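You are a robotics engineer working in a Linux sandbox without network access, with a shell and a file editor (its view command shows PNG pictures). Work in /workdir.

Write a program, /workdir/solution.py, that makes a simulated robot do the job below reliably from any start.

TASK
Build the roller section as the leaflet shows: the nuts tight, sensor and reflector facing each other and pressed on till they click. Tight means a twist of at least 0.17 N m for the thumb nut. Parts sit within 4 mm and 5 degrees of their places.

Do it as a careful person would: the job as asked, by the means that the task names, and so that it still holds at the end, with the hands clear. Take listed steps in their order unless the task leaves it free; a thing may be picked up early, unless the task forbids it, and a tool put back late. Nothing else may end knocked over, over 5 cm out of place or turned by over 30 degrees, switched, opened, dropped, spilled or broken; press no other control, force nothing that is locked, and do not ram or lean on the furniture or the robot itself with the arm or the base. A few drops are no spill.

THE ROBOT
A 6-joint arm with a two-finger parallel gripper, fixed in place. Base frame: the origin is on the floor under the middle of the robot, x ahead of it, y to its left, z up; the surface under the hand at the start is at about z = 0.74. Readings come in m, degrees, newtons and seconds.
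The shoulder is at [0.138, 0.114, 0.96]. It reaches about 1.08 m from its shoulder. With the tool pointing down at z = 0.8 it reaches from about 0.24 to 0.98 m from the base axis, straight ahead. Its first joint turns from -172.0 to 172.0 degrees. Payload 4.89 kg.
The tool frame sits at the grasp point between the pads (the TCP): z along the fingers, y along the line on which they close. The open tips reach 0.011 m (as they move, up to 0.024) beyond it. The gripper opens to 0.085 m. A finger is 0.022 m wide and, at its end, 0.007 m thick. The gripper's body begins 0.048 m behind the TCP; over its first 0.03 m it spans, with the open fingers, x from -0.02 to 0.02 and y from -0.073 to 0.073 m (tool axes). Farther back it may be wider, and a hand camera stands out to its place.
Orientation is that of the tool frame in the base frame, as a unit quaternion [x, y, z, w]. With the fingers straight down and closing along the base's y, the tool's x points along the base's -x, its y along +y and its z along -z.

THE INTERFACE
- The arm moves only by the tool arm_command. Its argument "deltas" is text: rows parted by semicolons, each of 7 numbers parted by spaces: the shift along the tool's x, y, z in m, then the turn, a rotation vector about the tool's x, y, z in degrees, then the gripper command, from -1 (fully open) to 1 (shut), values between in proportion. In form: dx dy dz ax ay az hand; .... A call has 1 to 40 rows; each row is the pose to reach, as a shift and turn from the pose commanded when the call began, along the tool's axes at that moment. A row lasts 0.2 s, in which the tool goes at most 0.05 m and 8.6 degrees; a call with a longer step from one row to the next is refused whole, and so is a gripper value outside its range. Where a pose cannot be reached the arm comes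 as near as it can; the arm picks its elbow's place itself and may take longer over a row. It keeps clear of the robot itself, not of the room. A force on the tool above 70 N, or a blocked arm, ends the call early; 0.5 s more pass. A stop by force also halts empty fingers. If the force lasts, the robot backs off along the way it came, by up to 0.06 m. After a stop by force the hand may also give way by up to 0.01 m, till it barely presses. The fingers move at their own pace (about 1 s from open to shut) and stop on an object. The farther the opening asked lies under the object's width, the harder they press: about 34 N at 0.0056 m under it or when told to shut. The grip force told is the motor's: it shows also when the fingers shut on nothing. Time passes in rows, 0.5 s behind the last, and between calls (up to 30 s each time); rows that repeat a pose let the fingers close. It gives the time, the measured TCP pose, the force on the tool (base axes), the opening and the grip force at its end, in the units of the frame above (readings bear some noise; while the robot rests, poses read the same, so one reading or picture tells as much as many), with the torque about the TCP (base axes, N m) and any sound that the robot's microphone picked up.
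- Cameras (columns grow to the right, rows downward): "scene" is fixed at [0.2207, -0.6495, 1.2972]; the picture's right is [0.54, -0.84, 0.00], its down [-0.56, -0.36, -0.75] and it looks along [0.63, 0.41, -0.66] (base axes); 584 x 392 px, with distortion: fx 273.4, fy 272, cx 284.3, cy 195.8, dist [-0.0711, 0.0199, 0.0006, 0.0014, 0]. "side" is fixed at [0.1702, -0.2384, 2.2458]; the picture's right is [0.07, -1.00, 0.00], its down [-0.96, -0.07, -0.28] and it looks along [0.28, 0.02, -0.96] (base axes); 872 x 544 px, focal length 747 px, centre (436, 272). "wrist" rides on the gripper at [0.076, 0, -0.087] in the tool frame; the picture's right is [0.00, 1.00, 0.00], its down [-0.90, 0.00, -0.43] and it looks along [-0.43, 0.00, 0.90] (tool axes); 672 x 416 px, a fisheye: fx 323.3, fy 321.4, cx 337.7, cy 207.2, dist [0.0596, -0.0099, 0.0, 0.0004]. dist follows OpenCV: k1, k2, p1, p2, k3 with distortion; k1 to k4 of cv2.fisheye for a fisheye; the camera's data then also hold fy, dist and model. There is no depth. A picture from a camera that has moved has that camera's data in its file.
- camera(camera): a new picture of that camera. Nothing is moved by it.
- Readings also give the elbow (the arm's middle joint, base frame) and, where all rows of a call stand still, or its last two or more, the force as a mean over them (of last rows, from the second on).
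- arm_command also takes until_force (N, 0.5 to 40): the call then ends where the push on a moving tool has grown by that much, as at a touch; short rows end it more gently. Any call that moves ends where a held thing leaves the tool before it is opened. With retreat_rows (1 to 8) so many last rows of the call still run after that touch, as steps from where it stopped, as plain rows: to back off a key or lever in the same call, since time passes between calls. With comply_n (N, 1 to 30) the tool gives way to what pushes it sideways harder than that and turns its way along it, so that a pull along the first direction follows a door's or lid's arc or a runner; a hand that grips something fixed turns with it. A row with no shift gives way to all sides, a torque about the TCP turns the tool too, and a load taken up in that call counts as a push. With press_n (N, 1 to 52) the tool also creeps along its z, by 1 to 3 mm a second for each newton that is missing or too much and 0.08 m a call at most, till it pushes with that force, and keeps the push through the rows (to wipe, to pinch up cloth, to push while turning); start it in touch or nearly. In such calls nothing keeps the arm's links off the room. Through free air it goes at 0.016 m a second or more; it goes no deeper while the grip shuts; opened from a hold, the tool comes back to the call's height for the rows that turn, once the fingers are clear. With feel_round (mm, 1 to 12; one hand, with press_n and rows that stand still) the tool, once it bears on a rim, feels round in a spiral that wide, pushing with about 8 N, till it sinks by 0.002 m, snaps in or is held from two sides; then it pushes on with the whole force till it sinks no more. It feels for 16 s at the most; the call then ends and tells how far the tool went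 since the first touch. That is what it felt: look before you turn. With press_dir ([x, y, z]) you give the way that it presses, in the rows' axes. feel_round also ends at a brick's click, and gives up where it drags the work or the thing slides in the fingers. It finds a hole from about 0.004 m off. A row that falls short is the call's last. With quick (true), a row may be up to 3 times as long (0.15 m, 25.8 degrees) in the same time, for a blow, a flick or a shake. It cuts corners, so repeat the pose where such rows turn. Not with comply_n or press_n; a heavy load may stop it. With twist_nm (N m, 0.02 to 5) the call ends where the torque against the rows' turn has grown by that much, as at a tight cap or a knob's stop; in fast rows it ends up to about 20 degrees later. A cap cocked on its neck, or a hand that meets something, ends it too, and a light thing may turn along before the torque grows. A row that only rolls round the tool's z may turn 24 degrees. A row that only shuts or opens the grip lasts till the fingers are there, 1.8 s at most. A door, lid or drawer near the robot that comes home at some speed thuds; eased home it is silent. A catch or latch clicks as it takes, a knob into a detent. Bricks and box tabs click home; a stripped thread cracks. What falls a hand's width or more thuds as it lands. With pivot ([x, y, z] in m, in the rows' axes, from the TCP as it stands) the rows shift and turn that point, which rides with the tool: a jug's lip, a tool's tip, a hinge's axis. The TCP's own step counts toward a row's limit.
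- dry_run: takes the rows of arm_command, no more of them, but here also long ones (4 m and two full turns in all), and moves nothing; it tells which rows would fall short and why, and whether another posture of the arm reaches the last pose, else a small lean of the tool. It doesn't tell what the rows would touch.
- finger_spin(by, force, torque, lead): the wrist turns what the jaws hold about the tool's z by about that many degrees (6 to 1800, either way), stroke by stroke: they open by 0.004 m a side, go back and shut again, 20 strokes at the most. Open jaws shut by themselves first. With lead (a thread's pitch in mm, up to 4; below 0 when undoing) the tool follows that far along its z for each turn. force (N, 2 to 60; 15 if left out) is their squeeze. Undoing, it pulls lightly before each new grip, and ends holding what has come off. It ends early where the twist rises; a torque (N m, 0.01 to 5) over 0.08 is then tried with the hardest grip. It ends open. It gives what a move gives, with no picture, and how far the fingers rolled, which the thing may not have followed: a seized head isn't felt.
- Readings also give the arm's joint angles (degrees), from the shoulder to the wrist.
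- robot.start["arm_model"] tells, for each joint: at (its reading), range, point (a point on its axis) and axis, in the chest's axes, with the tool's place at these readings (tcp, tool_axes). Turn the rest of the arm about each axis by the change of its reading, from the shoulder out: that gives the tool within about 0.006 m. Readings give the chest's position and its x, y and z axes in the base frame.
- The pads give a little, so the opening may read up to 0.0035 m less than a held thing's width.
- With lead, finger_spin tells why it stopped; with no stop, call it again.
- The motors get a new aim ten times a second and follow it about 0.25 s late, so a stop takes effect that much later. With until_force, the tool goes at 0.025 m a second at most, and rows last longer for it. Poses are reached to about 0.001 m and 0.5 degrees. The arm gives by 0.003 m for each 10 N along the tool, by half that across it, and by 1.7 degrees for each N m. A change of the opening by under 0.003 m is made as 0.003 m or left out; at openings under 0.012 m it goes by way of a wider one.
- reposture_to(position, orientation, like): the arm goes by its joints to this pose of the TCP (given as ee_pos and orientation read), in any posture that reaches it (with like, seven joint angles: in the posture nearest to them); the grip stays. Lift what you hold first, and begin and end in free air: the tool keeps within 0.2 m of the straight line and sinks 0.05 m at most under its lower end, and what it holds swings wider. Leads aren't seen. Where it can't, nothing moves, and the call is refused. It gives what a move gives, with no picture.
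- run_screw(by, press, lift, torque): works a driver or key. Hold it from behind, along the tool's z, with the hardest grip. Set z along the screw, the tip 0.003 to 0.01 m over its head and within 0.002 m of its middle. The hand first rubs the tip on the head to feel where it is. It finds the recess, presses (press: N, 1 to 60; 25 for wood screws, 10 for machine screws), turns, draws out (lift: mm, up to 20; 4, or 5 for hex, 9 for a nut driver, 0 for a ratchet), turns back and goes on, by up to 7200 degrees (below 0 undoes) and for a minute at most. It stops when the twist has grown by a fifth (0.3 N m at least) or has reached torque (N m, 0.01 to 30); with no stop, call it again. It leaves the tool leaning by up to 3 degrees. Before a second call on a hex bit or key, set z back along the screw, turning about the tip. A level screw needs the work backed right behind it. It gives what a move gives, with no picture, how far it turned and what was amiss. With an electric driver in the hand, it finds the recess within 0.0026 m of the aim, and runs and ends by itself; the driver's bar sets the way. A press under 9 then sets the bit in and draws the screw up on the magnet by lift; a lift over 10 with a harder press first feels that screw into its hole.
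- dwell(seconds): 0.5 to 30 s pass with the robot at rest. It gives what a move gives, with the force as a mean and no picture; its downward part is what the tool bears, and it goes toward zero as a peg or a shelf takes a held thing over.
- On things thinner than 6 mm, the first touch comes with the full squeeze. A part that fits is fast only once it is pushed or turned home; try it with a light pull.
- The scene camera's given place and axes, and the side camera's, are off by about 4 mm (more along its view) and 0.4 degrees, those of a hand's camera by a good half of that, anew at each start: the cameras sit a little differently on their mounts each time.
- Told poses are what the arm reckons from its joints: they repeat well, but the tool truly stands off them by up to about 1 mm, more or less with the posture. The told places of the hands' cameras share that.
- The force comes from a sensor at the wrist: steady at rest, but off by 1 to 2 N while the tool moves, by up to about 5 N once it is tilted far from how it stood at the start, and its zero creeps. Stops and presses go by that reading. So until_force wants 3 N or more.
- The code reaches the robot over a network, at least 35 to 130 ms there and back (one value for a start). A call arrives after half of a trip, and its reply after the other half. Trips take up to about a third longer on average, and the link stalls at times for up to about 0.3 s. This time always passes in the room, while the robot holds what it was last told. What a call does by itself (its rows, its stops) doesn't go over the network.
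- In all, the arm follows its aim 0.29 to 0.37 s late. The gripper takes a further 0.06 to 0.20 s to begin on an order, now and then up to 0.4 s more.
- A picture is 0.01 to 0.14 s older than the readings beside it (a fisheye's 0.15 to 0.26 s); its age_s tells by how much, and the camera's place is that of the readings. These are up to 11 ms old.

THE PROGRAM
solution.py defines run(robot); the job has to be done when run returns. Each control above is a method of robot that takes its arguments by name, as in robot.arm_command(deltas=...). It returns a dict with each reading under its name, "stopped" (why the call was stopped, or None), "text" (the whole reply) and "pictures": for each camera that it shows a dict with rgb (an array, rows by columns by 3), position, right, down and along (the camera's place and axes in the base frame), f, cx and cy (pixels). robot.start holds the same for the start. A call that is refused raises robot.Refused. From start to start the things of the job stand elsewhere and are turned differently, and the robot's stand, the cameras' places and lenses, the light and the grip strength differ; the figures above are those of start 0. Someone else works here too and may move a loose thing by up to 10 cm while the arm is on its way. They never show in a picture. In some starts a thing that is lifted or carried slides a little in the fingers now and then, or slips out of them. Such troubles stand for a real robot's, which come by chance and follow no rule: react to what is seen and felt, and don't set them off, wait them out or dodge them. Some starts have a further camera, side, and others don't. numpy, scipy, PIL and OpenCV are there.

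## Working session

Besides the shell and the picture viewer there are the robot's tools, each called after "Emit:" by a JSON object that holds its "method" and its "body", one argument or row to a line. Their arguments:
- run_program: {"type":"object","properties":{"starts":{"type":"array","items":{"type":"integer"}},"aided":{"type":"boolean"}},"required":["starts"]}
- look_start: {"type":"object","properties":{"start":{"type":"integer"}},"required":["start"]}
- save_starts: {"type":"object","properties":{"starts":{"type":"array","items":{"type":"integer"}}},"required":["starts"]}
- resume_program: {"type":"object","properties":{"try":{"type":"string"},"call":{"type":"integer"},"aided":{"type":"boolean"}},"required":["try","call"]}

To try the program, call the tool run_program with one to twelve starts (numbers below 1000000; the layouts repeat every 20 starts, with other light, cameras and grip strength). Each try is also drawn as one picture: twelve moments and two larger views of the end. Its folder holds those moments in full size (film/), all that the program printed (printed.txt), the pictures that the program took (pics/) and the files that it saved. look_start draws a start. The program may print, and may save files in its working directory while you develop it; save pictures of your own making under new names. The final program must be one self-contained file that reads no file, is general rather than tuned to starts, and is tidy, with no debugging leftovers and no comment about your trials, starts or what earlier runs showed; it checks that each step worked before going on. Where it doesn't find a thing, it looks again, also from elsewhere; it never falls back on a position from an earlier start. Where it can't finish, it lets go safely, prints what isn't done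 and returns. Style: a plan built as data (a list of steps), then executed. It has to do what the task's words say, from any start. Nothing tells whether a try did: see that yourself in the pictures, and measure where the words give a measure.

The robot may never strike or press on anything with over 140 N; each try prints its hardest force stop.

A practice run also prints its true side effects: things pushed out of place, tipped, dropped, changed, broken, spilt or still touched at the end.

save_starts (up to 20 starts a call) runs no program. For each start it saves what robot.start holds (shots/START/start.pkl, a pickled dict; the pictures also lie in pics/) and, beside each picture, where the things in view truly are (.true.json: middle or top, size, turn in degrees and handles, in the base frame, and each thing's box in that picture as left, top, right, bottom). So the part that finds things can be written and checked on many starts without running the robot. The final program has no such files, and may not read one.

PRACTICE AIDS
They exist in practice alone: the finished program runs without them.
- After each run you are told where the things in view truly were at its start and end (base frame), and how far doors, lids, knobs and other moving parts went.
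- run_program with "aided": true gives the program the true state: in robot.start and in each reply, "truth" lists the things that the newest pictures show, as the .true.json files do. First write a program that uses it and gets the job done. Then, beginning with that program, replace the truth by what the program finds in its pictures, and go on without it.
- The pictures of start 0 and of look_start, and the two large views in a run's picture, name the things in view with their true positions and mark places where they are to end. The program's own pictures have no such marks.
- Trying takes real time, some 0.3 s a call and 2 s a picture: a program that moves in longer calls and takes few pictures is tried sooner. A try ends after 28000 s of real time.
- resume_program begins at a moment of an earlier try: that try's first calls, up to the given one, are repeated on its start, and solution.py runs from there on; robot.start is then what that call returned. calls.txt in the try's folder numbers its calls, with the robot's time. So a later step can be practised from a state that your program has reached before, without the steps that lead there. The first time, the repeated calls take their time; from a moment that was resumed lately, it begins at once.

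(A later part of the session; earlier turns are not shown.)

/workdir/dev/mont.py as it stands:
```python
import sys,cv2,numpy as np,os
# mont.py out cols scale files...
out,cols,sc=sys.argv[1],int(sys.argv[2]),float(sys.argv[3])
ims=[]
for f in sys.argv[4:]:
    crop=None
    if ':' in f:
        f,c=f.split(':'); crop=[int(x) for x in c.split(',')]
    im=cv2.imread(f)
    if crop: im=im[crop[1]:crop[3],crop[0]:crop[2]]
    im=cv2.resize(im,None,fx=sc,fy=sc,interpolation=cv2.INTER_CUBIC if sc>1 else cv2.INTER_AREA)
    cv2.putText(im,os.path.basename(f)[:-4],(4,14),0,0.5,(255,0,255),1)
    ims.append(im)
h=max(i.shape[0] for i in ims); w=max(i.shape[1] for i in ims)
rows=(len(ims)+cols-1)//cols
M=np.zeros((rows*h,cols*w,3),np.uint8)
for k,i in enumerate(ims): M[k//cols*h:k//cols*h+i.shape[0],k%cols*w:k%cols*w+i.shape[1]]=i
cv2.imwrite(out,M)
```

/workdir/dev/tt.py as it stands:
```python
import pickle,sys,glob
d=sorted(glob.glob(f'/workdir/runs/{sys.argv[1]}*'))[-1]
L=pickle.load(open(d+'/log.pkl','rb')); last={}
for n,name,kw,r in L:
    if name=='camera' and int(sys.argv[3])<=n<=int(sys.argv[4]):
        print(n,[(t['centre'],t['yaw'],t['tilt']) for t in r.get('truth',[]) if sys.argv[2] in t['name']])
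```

Emit:
{"method": "run_program", "body": {
  "starts": [0,3,8,18,1,2,4,5],
  "aided": true
}}

```text
start 0: the program ran to its end; ended at 607 s after 294 calls; force stops 0; side effects: none; picture: runs/012_start0/film.png
truly, at the start (base frame, m): roller frame middle [0.565, -0.156, 0.77], turned -92.0 degrees; steel roller middle [0.58, 0.264, 0.764], turned -90.0 degrees; steel roller middle [0.58, 0.114, 0.764], turned -90.0 degrees; steel roller middle [0.58, 0.066, 0.764], turned -90.0 degrees; brake roller middle [0.58, 0.214, 0.764], turned -90.0 degrees; steel roller middle [0.58, 0.164, 0.764], turned -90.0 degrees; side guide middle [0.577, -0.389, 0.755], turned 174.0 degrees; side guide middle [0.707, -0.493, 0.755], turned 171.0 degrees; thumb nut middle [0.567, -0.562, 0.748], turned -151.0 degrees; thumb nut middle [0.502, -0.625, 0.748], turned 27.0 degrees; thumb nut middle [0.776, -0.244, 0.748], turned -84.0 degrees; thumb nut middle [0.675, -0.616, 0.748], turned 6.0 degrees; beam sensor middle [0.833, -0.613, 0.754], turned 148.0 degrees; reflector middle [0.467, -0.505, 0.751], turned -134.0 degrees
truly, at the end (base frame, m): roller frame middle [0.564, -0.156, 0.77], turned -92.0 degrees; steel roller middle [0.561, -0.256, 0.779], turned -92.0 degrees; steel roller middle [0.566, -0.106, 0.779], turned -92.0 degrees; steel roller middle [0.568, -0.056, 0.779], turned -92.0 degrees; brake roller middle [0.563, -0.206, 0.779], turned -92.0 degrees; steel roller middle [0.564, -0.156, 0.779], turned -92.0 degrees; side guide middle [0.657, -0.158, 0.802], turned -92.0 degrees; side guide middle [0.471, -0.153, 0.802], turned 88.0 degrees; thumb nut middle [0.467, -0.283, 0.807], turned -156.0 degrees; thumb nut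 middle [0.653, -0.289, 0.807], turned 61.0 degrees; thumb nut middle [0.475, -0.023, 0.807], turned -82.0 degrees; thumb nut middle [0.661, -0.029, 0.807], turned 29.0 degrees; beam sensor middle [0.688, -0.16, 0.797], turned -92.0 degrees; reflector middle [0.44, -0.152, 0.798], turned -92.0 degrees
The roller section is built.

start 3: the program ran to its end; ended at 655 s after 343 calls; force stops 0; side effects: rs nut0 on the floor; picture: runs/012_start3/film.png
truly, at the start (base frame, m): roller frame middle [0.697, -0.138, 0.77], turned -80.0 degrees; steel roller middle [0.68, 0.264, 0.764], turned -90.0 degrees; steel roller middle [0.68, 0.114, 0.764], turned -90.0 degrees; steel roller middle [0.68, 0.066, 0.764], turned -90.0 degrees; brake roller middle [0.68, 0.214, 0.764], turned -90.0 degrees; steel roller middle [0.68, 0.164, 0.764], turned -90.0 degrees; side guide middle [0.651, -0.357, 0.755], turned 3.0 degrees; side guide middle [0.694, -0.405, 0.755], turned 1.0 degrees; thumb nut middle [0.875, -0.37, 0.748], turned -79.0 degrees; thumb nut middle [0.66, -0.568, 0.748], turned -157.0 degrees; thumb nut middle [0.717, -0.501, 0.748], turned -47.0 degrees; thumb nut middle [0.604, -0.535, 0.748], turned 154.0 degrees; beam sensor middle [0.925, -0.496, 0.754], turned -57.0 degrees; reflector middle [0.814, -0.613, 0.751], turned -50.0 degrees
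truly, at the end (base frame, m): roller frame middle [0.697, -0.138, 0.77], turned -80.0 degrees; steel roller middle [0.715, -0.236, 0.779], turned -80.0 degrees; steel roller middle [0.689, -0.089, 0.779], turned -80.0 degrees; steel roller middle [0.68, -0.04, 0.779], turned -80.0 degrees; brake roller middle [0.706, -0.187, 0.779], turned -80.0 degrees; steel roller middle [0.698, -0.138, 0.779], turned -80.0 degrees; side guide middle [0.789, -0.123, 0.802], turned -80.0 degrees; side guide middle [0.606, -0.154, 0.802], turned 100.0 degrees; thumb nut middle [-0.772, 2.174, 0.013], turned 136.0 degrees; thumb nut middle [0.811, -0.251, 0.807], turned -122.0 degrees; thumb nut middle [0.627, -0.282, 0.807], turned -40.0 degrees; thumb nut middle [0.767, 0.006, 0.807], turned -170.0 degrees; beam sensor middle [0.819, -0.117, 0.797], turned -80.0 degrees; reflector middle [0.575, -0.159, 0.798], turned -80.0 degrees
The roller section is built.

start 8: the program ran to its end; ended at 454 s after 240 calls; force stops 0; side effects: none; picture: runs/012_start8/film.png
truly, at the start (base frame, m): roller frame middle [0.56, -0.102, 0.77], turned 10.0 degrees; steel roller middle [0.53, 0.314, 0.764], turned -90.0 degrees; steel roller middle [0.53, 0.164, 0.764], turned -90.0 degrees; steel roller middle [0.53, 0.116, 0.764], turned -90.0 degrees; brake roller middle [0.53, 0.264, 0.764], turned -90.0 degrees; steel roller middle [0.53, 0.214, 0.764], turned -90.0 degrees; side guide middle [0.547, -0.306, 0.755], turned 1.0 degrees; side guide middle [0.523, -0.623, 0.755], turned -179.0 degrees; thumb nut middle [0.405, -0.366, 0.748], turned -90.0 degrees; thumb nut middle [0.474, -0.453, 0.748], turned -171.0 degrees; thumb nut middle [0.697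, -0.375, 0.748], turned 43.0 degrees; thumb nut middle [0.504, -0.351, 0.748], turned 58.0 degrees; beam sensor middle [0.569, -0.433, 0.754], turned -39.0 degrees; reflector middle [0.686, -0.537, 0.751], turned 116.0 degrees
truly, at the end (base frame, m): roller frame middle [0.56, -0.102, 0.77], turned 10.0 degrees; steel roller middle [0.658, -0.085, 0.779], turned -170.0 degrees; steel roller middle [0.51, -0.111, 0.779], turned -170.0 degrees; steel roller middle [0.461, -0.12, 0.779], turned -170.0 degrees; brake roller middle [0.609, -0.093, 0.779], turned -170.0 degrees; steel roller middle [0.56, -0.102, 0.779], turned -170.0 degrees; side guide middle [0.544, -0.011, 0.802], turned 10.0 degrees; side guide middle [0.576, -0.194, 0.802], turned -170.0 degrees; thumb nut middle [0.404, -0.358, 0.748], turned -92.0 degrees; thumb nut middle [0.474, -0.453, 0.748], turned -171.0 degrees; thumb nut middle [0.789, -0.094, 0.753], turned -134.0 degrees; thumb nut middle [0.448, -0.217, 0.807], turned 72.0 degrees; beam sensor middle [0.569, -0.433, 0.754], turned -39.0 degrees; reflector middle [0.686, -0.537, 0.751], turned 116.0 degrees
thumb nut 3: the thumb nut does not go onto its seat
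thumb nut 3: there is no free way for the hand
thumb nut 3: there is no free way for the hand
Not done: thumb nut 3, thumb nut 4, sensor, reflector

start 18: the program ran to its end; ended at 71 s after 37 calls; force stops 0; side effects: none; picture: runs/012_start18/film.png
truly, at the start (base frame, m): roller frame middle [0.675, -0.006, 0.77], turned 174.0 degrees; steel roller middle [0.63, 0.414, 0.764], turned -90.0 degrees; steel roller middle [0.63, 0.264, 0.764], turned -90.0 degrees; steel roller middle [0.63, 0.216, 0.764], turned -90.0 degrees; brake roller middle [0.63, 0.364, 0.764], turned -90.0 degrees; steel roller middle [0.63, 0.314, 0.764], turned -90.0 degrees; side guide middle [0.917, -0.426, 0.755], turned -100.0 degrees; side guide middle [0.602, -0.301, 0.755], turned 1.0 degrees; thumb nut middle [0.609, -0.35, 0.748], turned 8.0 degrees; thumb nut middle [0.583, -0.524, 0.748], turned 19.0 degrees; thumb nut middle [0.557, -0.207, 0.748], turned -12.0 degrees; thumb nut middle [0.645, -0.463, 0.748], turned 156.0 degrees; beam sensor middle [0.681, -0.218, 0.754], turned -113.0 degrees; reflector middle [0.775, -0.383, 0.751], turned -80.0 degrees
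truly, at the end (base frame, m): roller frame middle [0.675, -0.006, 0.77], turned 174.0 degrees; steel roller middle [0.63, 0.414, 0.764], turned -90.0 degrees; steel roller middle [0.63, 0.264, 0.764], turned -90.0 degrees; steel roller middle [0.63, 0.216, 0.764], turned -90.0 degrees; brake roller middle [0.63, 0.364, 0.764], turned -90.0 degrees; steel roller middle [0.63, 0.314, 0.764], turned -90.0 degrees; side guide middle [0.917, -0.426, 0.755], turned -100.0 degrees; side guide middle [0.602, -0.301, 0.755], turned 1.0 degrees; thumb nut middle [0.609, -0.35, 0.748], turned 8.0 degrees; thumb nut middle [0.583, -0.524, 0.748], turned 19.0 degrees; thumb nut middle [0.557, -0.207, 0.748], turned -12.0 degrees; thumb nut middle [0.645, -0.463, 0.748], turned 156.0 degrees; beam sensor middle [0.681, -0.218, 0.754], turned -113.0 degrees; reflector middle [0.775, -0.383, 0.751], turned -80.0 degrees
survey: the frame is no longer where it was
survey: there is no free way for the hand
survey: there is no free way for the hand
Not done: brake roller, steel roller 1, steel roller 2, steel roller 3, steel roller 4, side guide 1, side guide 2, thumb nut 1, thumb nut 2, thumb nut 3, thumb nut 4, sensor, reflector

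start 1: the program ran to its end; ended at 439 s after 225 calls; force stops 0; side effects: none; picture: runs/012_start1/film.png
truly, at the start (base frame, m): roller frame middle [0.708, -0.023, 0.77], turned -90.0 degrees; steel roller middle [0.68, 0.414, 0.764], turned -90.0 degrees; steel roller middle [0.68, 0.264, 0.764], turned -90.0 degrees; steel roller middle [0.68, 0.216, 0.764], turned -90.0 degrees; brake roller middle [0.68, 0.364, 0.764], turned -90.0 degrees; steel roller middle [0.68, 0.314, 0.764], turned -90.0 degrees; side guide middle [0.68, -0.212, 0.755], turned 4.0 degrees; side guide middle [0.681, -0.263, 0.755], turned -1.0 degrees; thumb nut middle [0.904, -0.325, 0.748], turned 2.0 degrees; thumb nut middle [0.672, -0.316, 0.748], turned -10.0 degrees; thumb nut middle [0.568, -0.392, 0.748], turned 138.0 degrees; thumb nut middle [0.79, -0.338, 0.748], turned 2.0 degrees; beam sensor middle [0.855, -0.458, 0.754], turned -15.0 degrees; reflector middle [0.632, -0.495, 0.751], turned 145.0 degrees
truly, at the end (base frame, m): roller frame middle [0.708, -0.023, 0.77], turned -90.0 degrees; steel roller middle [0.709, -0.123, 0.779], turned -90.0 degrees; steel roller middle [0.709, 0.027, 0.779], turned -90.0 degrees; steel roller middle [0.709, 0.078, 0.779], turned -90.0 degrees; brake roller middle [0.709, -0.073, 0.779], turned -90.0 degrees; steel roller middle [0.709, -0.022, 0.779], turned -90.0 degrees; side guide middle [0.801, -0.083, 0.812], turned -90.0 degrees; side guide middle [0.615, -0.022, 0.802], turned 90.0 degrees; thumb nut middle [0.904, -0.325, 0.748], turned 2.0 degrees; thumb nut middle [0.521, 0.096, 0.748], turned -168.0 degrees; thumb nut middle [0.567, -0.392, 0.748], turned 131.0 degrees; thumb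 nut middle [0.79, -0.338, 0.748], turned 2.0 degrees; beam sensor middle [0.855, -0.458, 0.754], turned -15.0 degrees; reflector middle [0.632, -0.495, 0.751], turned 145.0 degrees
thumb nut 2: the thumb nut does not go onto its seat
thumb nut 2: there is no free way for the hand
thumb nut 2: there is no free way for the hand
Not done: thumb nut 2, thumb nut 3, thumb nut 4, sensor, reflector

start 2: the program ran to its end; ended at 453 s after 225 calls; force stops 0; side effects: none; picture: runs/012_start2/film.png
truly, at the start (base frame, m): roller frame middle [0.712, -0.041, 0.77], turned -180.0 degrees; steel roller middle [0.68, 0.364, 0.764], turned -90.0 degrees; steel roller middle [0.68, 0.214, 0.764], turned -90.0 degrees; steel roller middle [0.68, 0.166, 0.764], turned -90.0 degrees; brake roller middle [0.68, 0.314, 0.764], turned -90.0 degrees; steel roller middle [0.68, 0.264, 0.764], turned -90.0 degrees; side guide middle [0.734, -0.215, 0.755], turned -2.0 degrees; side guide middle [0.771, -0.287, 0.755], turned 2.0 degrees; thumb nut middle [0.705, -0.522, 0.748], turned 41.0 degrees; thumb nut middle [0.609, -0.33, 0.748], turned 1.0 degrees; thumb nut middle [0.704, -0.402, 0.748], turned 130.0 degrees; thumb nut middle [0.856, -0.564, 0.748], turned -67.0 degrees; beam sensor middle [0.834, -0.436, 0.754], turned 103.0 degrees; reflector middle [0.623, -0.489, 0.751], turned 87.0 degrees
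truly, at the end (base frame, m): roller frame middle [0.711, -0.041, 0.77], turned -180.0 degrees; steel roller middle [0.611, -0.043, 0.779], turned -180.0 degrees; steel roller middle [0.761, -0.042, 0.779], turned -180.0 degrees; steel roller middle [0.811, -0.041, 0.779], turned -180.0 degrees; brake roller middle [0.661, -0.043, 0.779], turned -180.0 degrees; steel roller middle [0.711, -0.042, 0.779], turned -179.0 degrees; side guide middle [0.711, -0.135, 0.802], turned -180.0 degrees; side guide middle [0.711, 0.051, 0.802], turned 0.0 degrees; thumb nut middle [0.705, -0.522, 0.748], turned 41.0 degrees; thumb nut middle [0.84, 0.053, 0.807], turned 36.0 degrees; thumb nut middle [0.705, -0.402, 0.748], turned 128.0 degrees; thumb nut middle [0.856, -0.564, 0.748], turned -67.0 degrees; beam sensor middle [0.834, -0.436, 0.754], turned 103.0 degrees; reflector middle [0.623, -0.489, 0.751], turned 87.0 degrees
thumb nut 2: the thumb nut does not go onto its seat
thumb nut 2: there is no free way for the hand
thumb nut 2: there is no free way for the hand
Not done: thumb nut 2, thumb nut 3, thumb nut 4, sensor, reflector

start 4: the program ran to its end; ended at 364 s after 173 calls; force stops 0; side effects: none; picture: runs/012_start4/film.png
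truly, at the start (base frame, m): roller frame middle [0.518, -0.136, 0.77], turned -8.0 degrees; steel roller middle [0.53, 0.264, 0.764], turned -90.0 degrees; steel roller middle [0.53, 0.114, 0.764], turned -90.0 degrees; steel roller middle [0.53, 0.066, 0.764], turned -90.0 degrees; brake roller middle [0.53, 0.214, 0.764], turned -90.0 degrees; steel roller middle [0.53, 0.164, 0.764], turned -90.0 degrees; side guide middle [0.541, -0.345, 0.755], turned 8.0 degrees; side guide middle [0.527, -0.401, 0.755], turned 0.0 degrees; thumb nut middle [0.471, -0.448, 0.748], turned 77.0 degrees; thumb nut middle [0.814, -0.538, 0.748], turned 1.0 degrees; thumb nut middle [0.618, -0.653, 0.748], turned 149.0 degrees; thumb nut middle [0.427, -0.646, 0.748], turned 126.0 degrees; beam sensor middle [0.565, -0.494, 0.754], turned 103.0 degrees; reflector middle [0.708, -0.473, 0.751], turned 110.0 degrees; leaflet middle [0.887, -0.08, 0.873], turned -106.0 degrees
truly, at the end (base frame, m): roller frame middle [0.518, -0.136, 0.77], turned -8.0 degrees; steel roller middle [0.616, -0.15, 0.779], turned 172.0 degrees; steel roller middle [0.468, -0.129, 0.779], turned 172.0 degrees; steel roller middle [0.419, -0.123, 0.779], turned 172.0 degrees; brake roller middle [0.567, -0.143, 0.779], turned 172.0 degrees; steel roller middle [0.518, -0.136, 0.779], turned 172.0 degrees; side guide middle [0.531, -0.044, 0.802], turned -8.0 degrees; side guide middle [0.506, -0.229, 0.802], turned 172.0 degrees; thumb nut middle [0.471, -0.448, 0.748], turned 77.0 degrees; thumb nut middle [0.814, -0.538, 0.748], turned 1.0 degrees; thumb nut middle [0.618, -0.653, 0.748], turned 149.0 degrees; thumb nut middle [0.427, -0.646, 0.748], turned 126.0 degrees; beam sensor middle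 [0.565, -0.494, 0.754], turned 103.0 degrees; reflector middle [0.708, -0.473, 0.751], turned 110.0 degrees
thumb nut 1: the thumb nut looks different each time
thumb nut 1: there is no free way for the hand
thumb nut 1: there is no free way for the hand
Not done: thumb nut 1, thumb nut 2, thumb nut 3, thumb nut 4, sensor, reflector

start 5: the program ran to its end; ended at 70 s after 37 calls; force stops 0; side effects: none; picture: runs/012_start5/film.png
truly, at the start (base frame, m): roller frame middle [0.706, -0.089, 0.77], turned -177.0 degrees; steel roller middle [0.63, 0.314, 0.764], turned -90.0 degrees; steel roller middle [0.63, 0.164, 0.764], turned -90.0 degrees; steel roller middle [0.63, 0.116, 0.764], turned -90.0 degrees; brake roller middle [0.63, 0.264, 0.764], turned -90.0 degrees; steel roller middle [0.63, 0.214, 0.764], turned -90.0 degrees; side guide middle [0.633, -0.304, 0.755], turned -2.0 degrees; side guide middle [0.704, -0.36, 0.755], turned 1.0 degrees; thumb nut middle [0.615, -0.459, 0.748], turned -2.0 degrees; thumb nut middle [0.527, -0.486, 0.748], turned -144.0 degrees; thumb nut middle [0.873, -0.595, 0.748], turned 177.0 degrees; thumb nut middle [0.726, -0.46, 0.748], turned 28.0 degrees; beam sensor middle [0.499, -0.245, 0.754], turned -54.0 degrees; reflector middle [0.607, -0.565, 0.751], turned -73.0 degrees
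truly, at the end (base frame, m): roller frame middle [0.706, -0.089, 0.77], turned -177.0 degrees; steel roller middle [0.63, 0.314, 0.764], turned -90.0 degrees; steel roller middle [0.63, 0.164, 0.764], turned -90.0 degrees; steel roller middle [0.63, 0.116, 0.764], turned -90.0 degrees; brake roller middle [0.63, 0.264, 0.764], turned -90.0 degrees; steel roller middle [0.63, 0.214, 0.764], turned -90.0 degrees; side guide middle [0.633, -0.304, 0.755], turned -2.0 degrees; side guide middle [0.704, -0.36, 0.755], turned 1.0 degrees; thumb nut middle [0.615, -0.459, 0.748], turned -2.0 degrees; thumb nut middle [0.527, -0.486, 0.748], turned -144.0 degrees; thumb nut middle [0.873, -0.595, 0.748], turned 177.0 degrees; thumb nut middle [0.726, -0.46, 0.748], turned 28.0 degrees; beam sensor middle [0.499, -0.245, 0.754], turned -54.0 degrees; reflector middle [0.607, -0.565, 0.751], turned -73.0 degrees
survey: the frame is no longer where it was
survey: there is no free way for the hand
survey: there is no free way for the hand
Not done: brake roller, steel roller 1, steel roller 2, steel roller 3, steel roller 4, side guide 1, side guide 2, thumb nut 1, thumb nut 2, thumb nut 3, thumb nut 4, sensor, reflector
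```

```bash
cd /workdir; head -8 runs/012_start18/trace.txt runs/012_start5/trace.txt | cut -c1-250; python3 dev/tt.py 012_start5 frame 0 40 | cut -c1-70; dev/tr 012_start8 'STEP thumb nut 1' 200 | grep -v '>.*until' ; dev/tr 012_start1 'STEP side guide 1' 200 | grep -v '>.*until'| head -50
```

```text
==> runs/012_start18/trace.txt <==
  0 STEP survey
 13 frames (([0.6719 -0.0108] 0.947 0.514) ([0.6719 -0.0108] 0.946 0.515))
 21 SETBACK the frame is no longer where it was
 21 STEP survey
 32 SETBACK there is no free way for the hand
 32 STEP survey
 33    >  {} t 65.9 [0.4977, -0.6175, 1.1301] F (-0.5 -0.3 -0.1) T (0.03 -0.05 -0.01) o 0.0852 (out of reach, approached as far as the arm can: row 3 (row 3: joint 3 at its end (1 is at the shoulder); short by 0.017 m and 0.0 degrees))
 35 SETBACK there is no free way for the hand

==> runs/012_start5/trace.txt <==
  0 STEP survey
 13 frames (([0.706 -0.0921] 0.996 0.687) ([0.706 -0.0921] 0.996 0.687))
 21 SETBACK the frame is no longer where it was
 21 STEP survey
 32 SETBACK there is no free way for the hand
 32 STEP survey
 33    >  {} t 65 [0.4973, -0.6176, 1.1282] F (-0.7 0.3 -0.4) T (-0.04 -0.08 0) o 0.0852 (out of reach, approached as far as the arm can: row 3 (row 3: joint 3 at its end (1 is at the shoulder); short by 0.019 m and 0.0 degrees))
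 35 SETBACK there is no free way for the hand
3 [([0.706, -0.089, 0.77], -177.0, 0)]
5 [([0.706, -0.089, 0.77], -177.0, 0)]
7 [([0.706, -0.089, 0.77], -177.0, 0)]
9 [([0.706, -0.089, 0.77], -177.0, 0)]
11 [([0.706, -0.089, 0.77], -177.0, 0)]
13 [([0.706, -0.089, 0.77], -177.0, 0)]
15 [([0.706, -0.089, 0.77], -177.0, 0)]
17 [([0.706, -0.089, 0.77], -177.0, 0)]
19 [([0.706, -0.089, 0.77], -177.0, 0)]
21 [([0.706, -0.089, 0.77], -177.0, 0)]
26 [([0.706, -0.089, 0.77], -177.0, 0)]
28 [([0.706, -0.089, 0.77], -177.0, 0)]
30 [([0.706, -0.089, 0.77], -177.0, 0)]
32 [([0.706, -0.089, 0.77], -177.0, 0)]
== /workdir/runs/012_start8
140 STEP thumb nut 1
142 judged thumb nut [0.3586 0.2504 -0.0086] 0.937 0.629 1.25
142 found (([0.5043 -0.3507 0.74] 0.939 0.628 1.25))
142 grip thumb nut 0.000247 0 0.025 [0.5043 -0.3508 0.7664]
150 shut 0.0247
153 held [-0.321 0.0991 -0.039 -0.0872 0.7709 0.0001] 0.517 [-4.78 0.15 7.69 -0.22 -120.9 -0.01] 0.603
153 frame [0.6264 -0.6169 -0.0768 0.1092 0.1255 1.483] 0.714 265
159 touch [-0.09 0.27 7.61]
162 held [0.047 -0.1496 0.2772 0.0366 0.9041 0.0017] 0.508 [-4.44 -0.1 8.06 -0.07 -121.5 -0] 0.582
162 frame [-0.66 0.35 -0.15 0.02 0.23 -1.63] 0.722 265
164 touch [0.02 0.45 7.48]
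167 frame [-0.3939 0.5452 -0.1055 -0.181 0.2616 -1.31] 0.744 265
167 seated [-0.26 0.38 -1.16 -8.98 1.24 -0.02] 0.692 0.389 0.886
167 STEP thumb nut 2
169 judged thumb nut [-0.7789 0.7434 -0.0086] 0.92 0.645 1.24
169 found (([0.6971 -0.3746 0.74] 0.92 0.643 1.24))
169 grip thumb nut 0.000325 0 0.025 [0.6971 -0.3746 0.7664]
175 shut 0.0244
178 held [-0.08 0.06 0.85 0.12 1.53 0] 0.519 [-4.85 0.08 9.15 0.01 -125.6 0] 0.632
178 frame [-0.2873 -0.1297 0.0279 0.1549 -0.1131 0.0222] 0.735 243
183 touch [0.16 0.22 7.8]
186 held [-0.4329 -0.2106 0.0908 0.1177 0.1662 0.0006] 0.437 [-1.64 -0.27 3.42 0.2 -149.6 0.02] 0.621
186 frame [0.1932 -0.2464 0.0126 0.2992 -0.1741 -0.7075] 0.743 247
188 touch [0.04 -0.05 6.96]
191 frame [-0.6247 -0.1152 0.2147 0.3922 0.2176 -0.537] 0.779 262
191 seated [-1.58 -0.54 -1.31 -5.94 -1.13 -0.02] 0.131 0.307 0.285
191 STEP thumb nut 3
193 judged thumb nut [0.1915 0.5486 -0.0099] 0.949 0.6 1.25
193 found (([0.4055 -0.3658 0.74] 0.949 0.602 1.25))
193 grip thumb nut 0.000686 0 0.025 [0.4055 -0.3658 0.7664]
197 shut 0.0244
200 held [-0.1796 -0.2878 -0.382 -0.164 -0.3484 0] 0.501 [-3.96 -0.28 6.32 0.12 -116.4 0.01] 0.564
200 frame [0.4959 -0.3299 -0.1038 -0.2613 -0.0536 1.104] 0.782 379
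202 touch [-0.17 0.3 7.99]
205 held [0.4898 0.1537 -0.3645 -0.2328 -0.8748 -0.0005] 0.514 [-3.21 0.1 6.32 -0.03 -125.5 -0] 0.593
205 frame [0.1886 0.723 -0.0045 -0.0692 -0.3603 -0.8091] 0.776 383
207 touch [0.14 0.08 8.16]
210 held [-0.0924 0.3157 0.0093 -0.3602 -0.6017 0.0031] 0.507 [-3.21 0.19 5.6 0.04 -121 0] 0.59
210 frame [0.2097 -0.2086 -0.0572 -0.0225 -0.2911 0.2206] 0.791 381
214 touch [-0.01 0.19 8.01]
215 SETBACK the thumb nut does not go onto its seat
215 STEP thumb nut 3
218 held [-0.0551 0.0386 0.3614 0.021 0.983 0.0002] 0.401 [-6.18 0.01 8.52 0 -60.78 0] 0.547
220 put down [0.12 0.01 -5.64]
236 SETBACK there is no free way for the hand
236 STEP thumb nut 3
237    >  {} t 450.4 [0.4942, -0.6182, 1.1316] F (1.2 0.9 0.2) T (-0.13 0.16 0.04) o 0.0853 (out of reach, approached as far as the arm can: row 3 (row 3: joint 3 at its end (1 is at the shoulder); sh
238 SETBACK there is no free way for the hand
238 STEP clearing the hand
239    >  {} t 453.0 [0.4941, -0.6174, 1.1342] F (1 1.3 -0.1) T (-0.18 0.14 0.05) o 0.0853 (out of reach, approached as far as the arm can: row 1 (row 1: joint 3 at its end (1 is at the shoulder); sho
== /workdir/runs/012_start1
100 STEP side guide 1
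102 judged side guide [-0.962 -0.225 -0.0049] 0.992 0.803 1.39
102 found (([0.6772 -0.2102 0.74] 0.993 0.801 1.39))
102 grip side guide 0.00614 0 0.005 [0.6782 -0.2177 0.7729]
108 shut 0.0048
111 held [-0.02 -0.23 2.8 3.69 -3.96 1.13] 0.407 [3.34 -0.17 3.35 0.42 -37.01 1.2] 0.456
111 frame [0.3476 -0.7128 -0.2277 -0.8281 0.387 -1.182] 0.704 477
121 touch [0.2 -0.38 13.23]
124 held [0.09 -0 0.87 1.46 -1.6 0.37] 0.453 [3.5 -0.02 -0.13 0.39 -39.31 1.45] 0.46
124 frame [0.1749 0.2467 -0.2344 -0.4611 0.217 -0.0404] 0.716 486
129 touch [0.31 -0.04 10.39]
132 held [0.15 0.33 0.79 1.35 -1.66 0.18] 0.413 [3 -0.76 -9.06 -0.76 -54.73 0.7] 0.385
132 frame [0.1606 -0.118 -0.0717 -0.2535 0.5623 -0.382] 0.715 494
140 touch [0.55 0.02 3.68]
143 frame [-0.307 0.1295 0.0968 -0.4429 0.762 0.7675] 0.658 551
143 seated [-0.25 -0.39 2.84 3.64 -24.05 -0.22] 0.968 0.6 1.27
143 STEP side guide 2
145 judged side guide [0.7561 -0.6572 0.0073] 0.999 0.837 1.42
145 found (([0.6798 -0.2621 0.74] 0.999 0.835 1.42))
145 grip side guide 0.00557 0 0.005 [0.6797 -0.2696 0.7728]
149 shut 0.0048
152 held [0.51 -0.35 0.85 1.26 -2.03 -2.11] 0.784 [0.61 -0.35 0.91 1.95 -6.02 -2.15] 0.795
152 frame [0.1759 0.4008 -0.0492 0.184 -0.0458 0.9229] 0.655 269
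155 touch [0.4144 -0.1929 0.8449]
158 frame [-0.1994 0.41 0.0485 -0.6457 -0.4307 -0.8075] 0.695 341
158 seated [-0 -0.34 0.76 4.73 -1.5 0.37] 0.966 0.778 1.36
158 STEP thumb nut 1
160 judged thumb nut [-0.9383 -0.261 -0.011] 0.91 0.581 1.2
160 found (([0.67 -0.3139 0.74] 0.909 0.578 1.2))
160 grip thumb nut 0.000423 0 0.025 [0.6701 -0.3139 0.7663]
166 shut 0.0244
169 held [-0.59 0.21 1.04 0.01 2.15 0] 0.423 [-8.77 0.15 11.56 -0.1 -52.84 -0] 0.594
169 frame [-0.0782 -0.6621 -0.3225 0.2482 0.0073 -0.3981] 0.687 391
172 touch [0.4844 -0.1901 -0.7474]
175 frame [0.273 0.0427 -0.1263 0.4193 -0.4197 -0.2192] 0.743 440
175 seated [-2.18 0.45 0.22 1.29 6.3 -0.06] 0.542 0.23 0.657
175 STEP thumb nut 2
177 judged thumb nut [0.2417 0.7999 -0.0095] 0.926 0.58 1.22
177 found (([0.5673 -0.3899 0.74] 0.925 0.582 1.22))
179 judged thumb nut [-0.5184 -0.0473 -0.0074] 0.915 0.584 1.21
179 found (([0.5668 -0.39 0.74] 0.912 0.58 1.2))
179 grip thumb nut 0.000595 0 0.025 [0.5668 -0.39 0.7663]
183 shut 0.0248
186 held [0.27 -0.24 1.05 0.18 1.87 -0] 0.462 [-5.17 -0.06 10.49 0.07 -138.2 0] 0.514
186 frame [-0.49 -0.59 -0.58 -2.89 1.21 -4.06] 0.472 466
188 touch [0.13 0.44 9.11]
191 held [0.2114 0.0049 0.5961 0.0906 1.021 0.0002] 0.469 [-4.56 0.12 9.49 -0 -139.9 0] 0.57
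191 frame [-0.1042 -0.1817 -0.1796 -0.7673 0.4194 0.2467] 0.522 434
193 touch [-0.36 0.4 8.19]
```

```bash
cd /workdir; python3 dev/tt.py 012_start1 guide 100 160 | cut -c1-170; python3 dev/mont.py v/a.png 2 0.58 runs/012_start1/sk_111_held.jpg runs/012_start1/sk_132_held.jpg runs/012_start1/sk_143_seated.jpg runs/012_start1/sk_152_held.jpg
```

```text
(no output)
```

View /workdir/v/a.png

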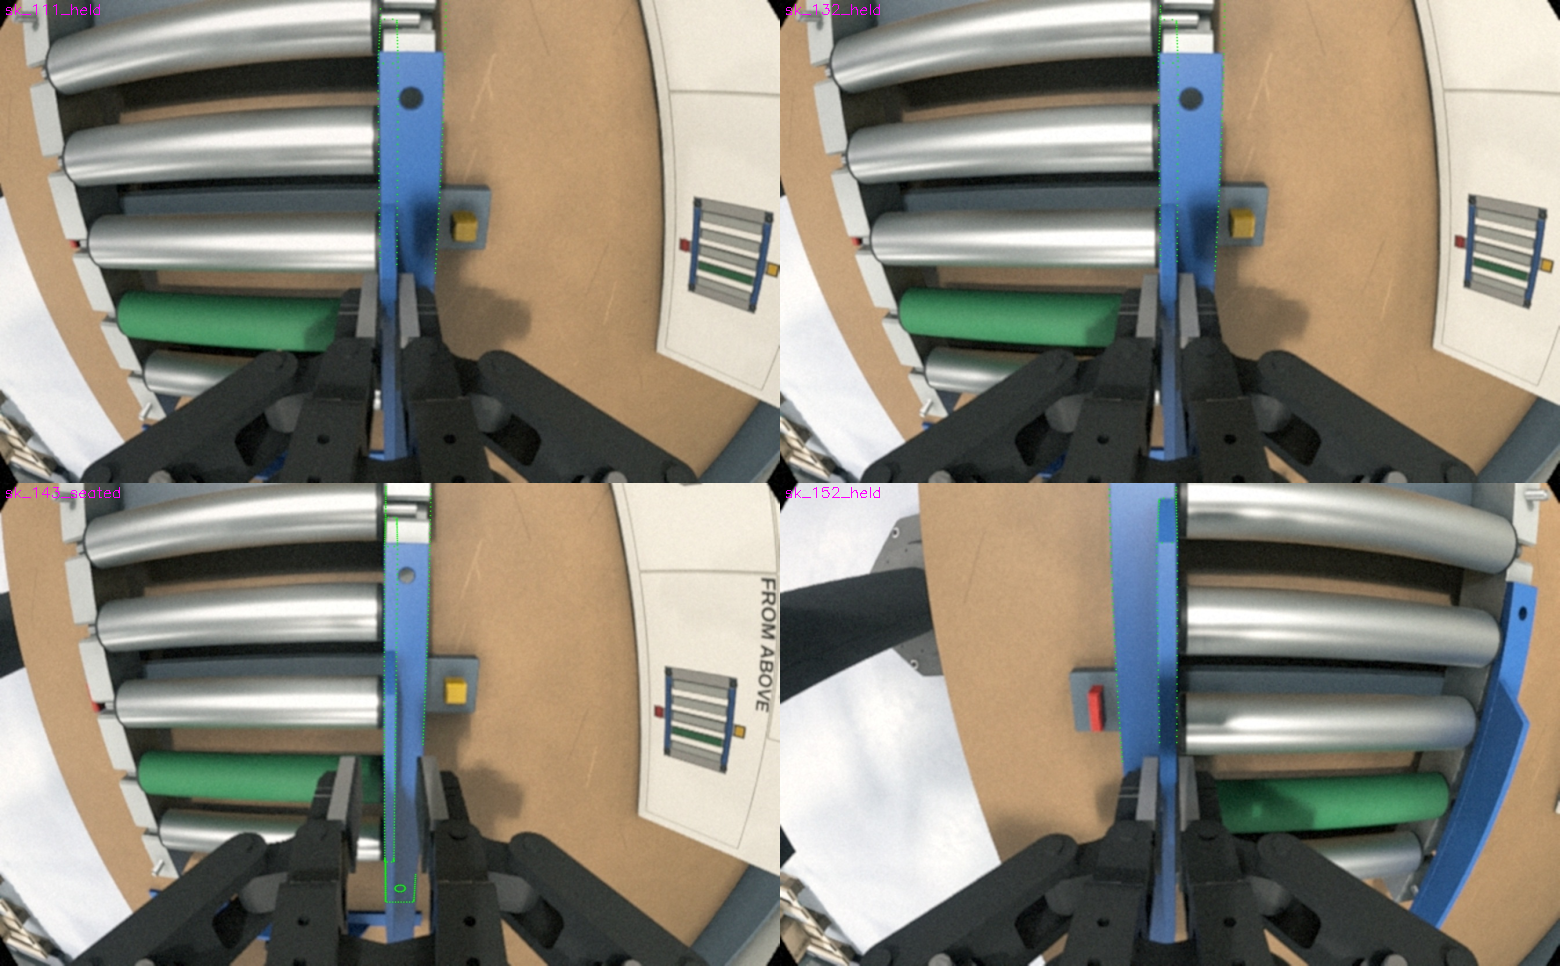

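```bash
cd /workdir; sed -i "s#d=sorted(glob.glob(f'/workdir/runs/{sys.argv\[1\]}\*'))\[-1\]#d='/workdir/runs/'+sys.argv[1]#; s/if name=='camera' and /if r.get('truth') and /; s/print(n,/print(n,name[:3],r.get('ee_pos'),/" dev/tt.py; sed -i "s#def rundir(run): return .*#def rundir(run): return (glob.glob(f'/workdir/runs/{run}') or sorted(glob.glob(f'/workdir/runs/{run}*')))[-1]#" dev/core.py;  python3 dev/tt.py 012_start1 guide 99 113 | cut -c1-170; grep -h SETBACK runs/012*/trace.txt | sort | uniq -c | sort -rn | head -0; for s in 0 3 8 1 2 4; do echo == $s; grep -h ' held\| touch \[' runs/012_start$s/trace.txt | awk '{printf "%s\n",$0}' | cut -c1-130 | head -14; done
```

```text
99 arm [0.7073, -0.1218, 0.8406] [([0.68, -0.212, 0.755], 4.0, 0), ([0.681, -0.263, 0.755], -1.0, 0)]
100 cam None [([0.68, -0.212, 0.755], 4.0, 0), ([0.681, -0.263, 0.755], -1.0, 0)]
101 arm [0.6789, -0.2176, 0.8431] [([0.68, -0.212, 0.755], 4.0, 0), ([0.681, -0.263, 0.755], -1.0, 0)]
102 cam None [([0.68, -0.212, 0.755], 4.0, 0), ([0.681, -0.263, 0.755], -1.0, 0)]
103 arm [0.6787, -0.2175, 0.8429] [([0.68, -0.212, 0.755], 4.0, 0), ([0.681, -0.263, 0.755], -1.0, 0)]
104 arm [0.6787, -0.2176, 0.8083] [([0.738, -0.2, 0.755], 5.0, 0), ([0.681, -0.263, 0.755], -1.0, 0)]
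105 arm [0.6776, -0.2178, 0.8075] [([0.738, -0.2, 0.755], 5.0, 0), ([0.681, -0.263, 0.755], -1.0, 0)]
106 arm [0.6786, -0.2178, 0.8077] [([0.738, -0.2, 0.755], 5.0, 0), ([0.681, -0.263, 0.755], -1.0, 0)]
107 arm [0.6777, -0.2174, 0.7739] [([0.738, -0.2, 0.755], 5.0, 0), ([0.681, -0.263, 0.755], -1.0, 0)]
108 arm [0.6777, -0.2174, 0.7738] [([0.738, -0.206, 0.755], 5.0, 0), ([0.681, -0.263, 0.755], -1.0, 0)]
109 arm [0.6779, -0.2176, 0.8136] [([0.738, -0.206, 0.795], 5.0, 0), ([0.681, -0.263, 0.755], -1.0, 0)]
110 arm [0.7929, -0.0212, 0.8476] [([0.801, -0.083, 0.829], -90.0, 0), ([0.681, -0.263, 0.755], -1.0, 0)]
111 cam None [([0.801, -0.083, 0.829], -90.0, 0), ([0.681, -0.263, 0.755], -1.0, 0)]
112 arm [0.7936, -0.022, 0.8387] [([0.802, -0.084, 0.82], -90.0, 1), ([0.681, -0.263, 0.755], -1.0, 0)]
113 arm [0.7926, -0.0218, 0.8384] [([0.801, -0.083, 0.819], -90.0, 1), ([0.681, -0.263, 0.755], -1.0, 0)]
== 0
 30 held [-0.78 1.01 -0.35 -0.42 1.77 1.13] 0.55 [-0.98 1 -0.23 -0.41 7.22 1.35] 0.583
 33 touch [-0.3408 0.1614 0.7895]
 49 held [-0.691 0.9767 -0.1868 -0.4059 0.4205 -0.7211] 0.463 [-0.06 1.02 -0.48 -0.43 11.06 -0.37] 0.445
 51 touch [0.2838 0.0404 0.9964]
 63 held [-0.13 0.58 -0.89 -0.24 2.87 0.62] 0.521 [-0.17 0.56 -1.28 -0.23 14.18 0.24] 0.502
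 66 touch [0.4205 0.0509 1.272]
 79 held [-0.1205 0.6326 -0.9902 -0.2631 1.108 -0.1707] 0.506 [-0.16 0.67 -1.63 -0.28 11.44 0.22] 0.483
 81 touch [0.18 -0.09 1.53]
 93 held [0.32 0.61 1.23 -0.25 -3.18 -3.98] 0.393 [0.23 1.12 -0.61 -0.47 4.55 -1.15] 0.63
 95 touch [0.1828 0.0465 1.162]
108 held [1.38 0.58 -0.6 1.28 1.64 -0.27] 0.844 [2.21 0.61 -0.4 1.5 6.82 -0.76] 0.867
112 touch [0.2076 -0.298 0.4697]
126 held [0.74 0.64 -1.08 1.84 0.8 0.3] 0.815 [0.78 0.64 -1.7 1.02 -3.47 0.06] 0.819
131 touch [0.1007 -0.2189 0.5207]
== 3
 32 held [-0.6 0.91 -0.13 -0.38 -0.23 -2.81] 0.532 [0.14 1.22 -2.24 -0.47 46.42 1.6] 0.479
 36 touch [-0.0156 -0.1426 1.285]
 48 held [0.08 0.67 -0.47 -0.28 2.22 -0.03] 0.457 [0.09 0.68 -0.63 -0.28 8.84 0.03] 0.472
 51 touch [-0.23 -0.05 1.79]
 64 held [-0.2367 0.5495 -0.9492 -0.2283 1.322 -0.0137] 0.504 [-0.15 0.55 -1.71 -0.23 20.35 0.22] 0.477
 69 touch [0.13 0.26 1.78]
 81 held [0.49 1.01 -0.85 -0.42 -1.04 -5.34] 0.468 [0.64 1.03 -1.78 -0.46 14.06 -4.72] 0.496
 84 touch [0.02 -0.09 1.79]
 96 held [0.1354 0.7154 -0.6735 -0.297 1.106 0.6312] 0.426 [0.21 0.82 -0.95 -0.33 11.48 2.51] 0.434
 99 touch [0.34 0.14 2.11]
111 held [1.039 0.7438 0.3457 1.077 0.5048 0.3031] 0.807 [1 0.76 0.82 0.54 5.17 0.04] 0.811
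126 touch [0.4408 -0.2104 0.6809]
138 held [0.1 0.69 0.4 0.12 -1.5 1.63] 0.719 [0.18 0.71 0.19 0.45 -6.93 1.33] 0.724
148 touch [0.29 -0.5319 1.012]
== 8
 30 held [-0.46 0.39 -0.07 -0.16 1.86 4.22] 0.544 [-0.46 0.39 -0.14 -0.14 7.14 4.37] 0.538
 32 touch [0.2053 -0.2993 1.479]
 45 held [-0.52 0.31 -0.56 -0.13 0.29 3.77] 0.499 [-0.53 0.33 -0.75 -0.13 0.85 4.07] 0.494
 48 touch [0.11 -0.11 2]
 60 held [-0.6659 0.2832 -0.3843 -0.1172 0.9719 -0.5616] 0.515 [-0.67 0.29 -0.52 -0.12 3.25 -0.56] 0.519
 62 touch [-0.08 -0.03 1.88]
 75 held [-0.08 0.41 -0.79 -0.17 -1.09 -3.6] 0.497 [-0.09 0.5 -1.49 -0.21 1.8 -2.24] 0.494
 77 touch [0.11 0.03 1.92]
 89 held [-0.72 0.26 -0.88 -0.11 1.57 -4.33] 0.489 [-0.75 0.26 -1.33 -0.13 8.13 -4.44] 0.5
 91 touch [0.17 -0.26 1.9]
103 held [-0.41 -0.34 -0.54 -0.75 1.78 -1.32] 0.846 [-0.51 -0.34 -0.44 -0.48 6.73 -1.28] 0.852
115 touch [0.5693 -0.0366 0.9365]
127 held [-0.1003 -0.3115 -0.0695 0.3261 -1.193 0.8021] 0.844 [0.05 -0.28 -0.71 -0.07 -10.18 0.32] 0.847
137 touch [-0.18 0.09 1.72]
== 1
 30 held [0.16 0.6 1.5 -0.25 2.57 1.59] 0.501 [-0.92 0.6 2.08 -0.25 -4.47 1.61] 0.54
 34 touch [-0.1432 0.1026 1.074]
 46 held [-0.39 0.45 0.59 -0.18 -4.29 -2.89] 0.481 [-0.36 0.44 0.81 -0.16 -14.38 -2.97] 0.5
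 48 touch [0.12 0.3 1.96]
 62 held [-0.92 0.53 -0.75 -0.22 5.25 -1.16] 0.472 [0.62 0.56 -1.13 -0.24 25.99 -0.52] 0.484
 66 touch [0.19 0.05 2.66]
 80 held [-0.6787 0.4366 -0.8649 -0.1819 0.4999 -1.135] 0.507 [0.43 0.44 -1.55 -0.19 22.85 -0.59] 0.507
 83 touch [0.21 0.22 2.53]
 95 held [-0.0024 0.5663 0.1727 -0.2353 0.1209 0.2727] 0.474 [0.02 0.57 0.06 -0.24 3.36 0.44] 0.473
 97 touch [0.35 -0.22 2.12]
111 held [-0.02 -0.23 2.8 3.69 -3.96 1.13] 0.407 [3.34 -0.17 3.35 0.42 -37.01 1.2] 0.456
121 touch [0.2 -0.38 13.23]
124 held [0.09 -0 0.87 1.46 -1.6 0.37] 0.453 [3.5 -0.02 -0.13 0.39 -39.31 1.45] 0.46
129 touch [0.31 -0.04 10.39]
== 2
 30 held [1.08 -0.58 0.09 0.24 2.35 0.91] 0.478 [1.07 -0.57 0.19 0.24 10.89 0.92] 0.483
 34 touch [0.0772 -0.9446 0.9183]
 48 held [0.24 -0.11 -1.08 0.05 0.65 -2.41] 0.456 [0.25 -0.16 -1.6 0.06 4.64 -2.62] 0.471
 53 touch [0.55 0.08 2.09]
 65 held [0.3013 -0.2361 -1.015 0.0985 0.1513 -1.009] 0.446 [0.3 -0.21 -1.75 0.09 2.63 0.46] 0.454
 68 touch [0.12 -0.18 1.87]
 80 held [0.3828 -0.142 -0.9125 0.0592 0.3133 -1.149] 0.443 [0.42 -0.18 -1.66 0.08 0.77 -0.92] 0.452
 82 touch [0.1 -0.12 1.76]
 94 held [0.1049 -0.6003 -0.9963 0.2496 1.442 -0.2319] 0.448 [0.7 0.03 3.54 -0.28 73.99 -7.44] 0.348
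100 touch [-0.21 -0.23 1.89]
113 held [1.85 0.51 -1.72 -4.83 1.65 -1.38] 0.815 [1.92 0.55 -2.65 -5.45 -8.22 -2] 0.836
122 touch [0.06 -0.22 1.53]
134 held [-0.44 0.5 -1.06 -2.38 0.74 -2.08] 0.732 [-0.39 0.47 -1.89 -1.24 -5.48 -1.49] 0.727
143 touch [-0.1085 0.3865 0.514]
== 4
 30 held [0.82 0.4 1.01 -0.17 0.88 2.83] 0.486 [0.89 0.44 0.88 -0.17 9.25 3.66] 0.492
 33 touch [-0.1928 0.113 1.209]
 46 held [0.24 0.1 -0.41 -0.04 0.32 3.19] 0.458 [0.26 0.11 -0.57 -0.04 2.57 3.36] 0.456
 48 touch [0.05 -0.54 2.27]
 62 held [0.22 0.28 -0.15 -0.12 -2.34 0.79] 0.482 [0.33 -0.29 -4.21 -0.13 68.83 -7.28] 0.469
 65 touch [-0.11 0.5 2.28]
 78 held [0.53 0.06 -0.47 -0.03 -0.67 1.54] 0.46 [0.44 -0.41 -4.42 0.01 56.51 -5.76] 0.419
 80 touch [-0.03 0.22 2.48]
 92 held [0.06 0.37 -0.2 -0.16 1.63 -1.8] 0.488 [0.06 0.37 -0.12 -0.16 4.1 -1.76] 0.494
 94 touch [0.01 -0.3 2.13]
109 held [-1.19 0.12 0.96 0.36 -2.23 2.67] 0.787 [-2.29 0.11 1.34 -0.48 1.03 2.69] 0.831
117 touch [-0.53 0.01 15]
120 held [-1.125 0.0059 -0.299 -0.2004 0.4813 0.0035] 0.809 [-1.16 0.0073 -0.3278 0.0178 1.095 -0.0305] 0.805
125 touch [0.52 -0.22 2.68]
```

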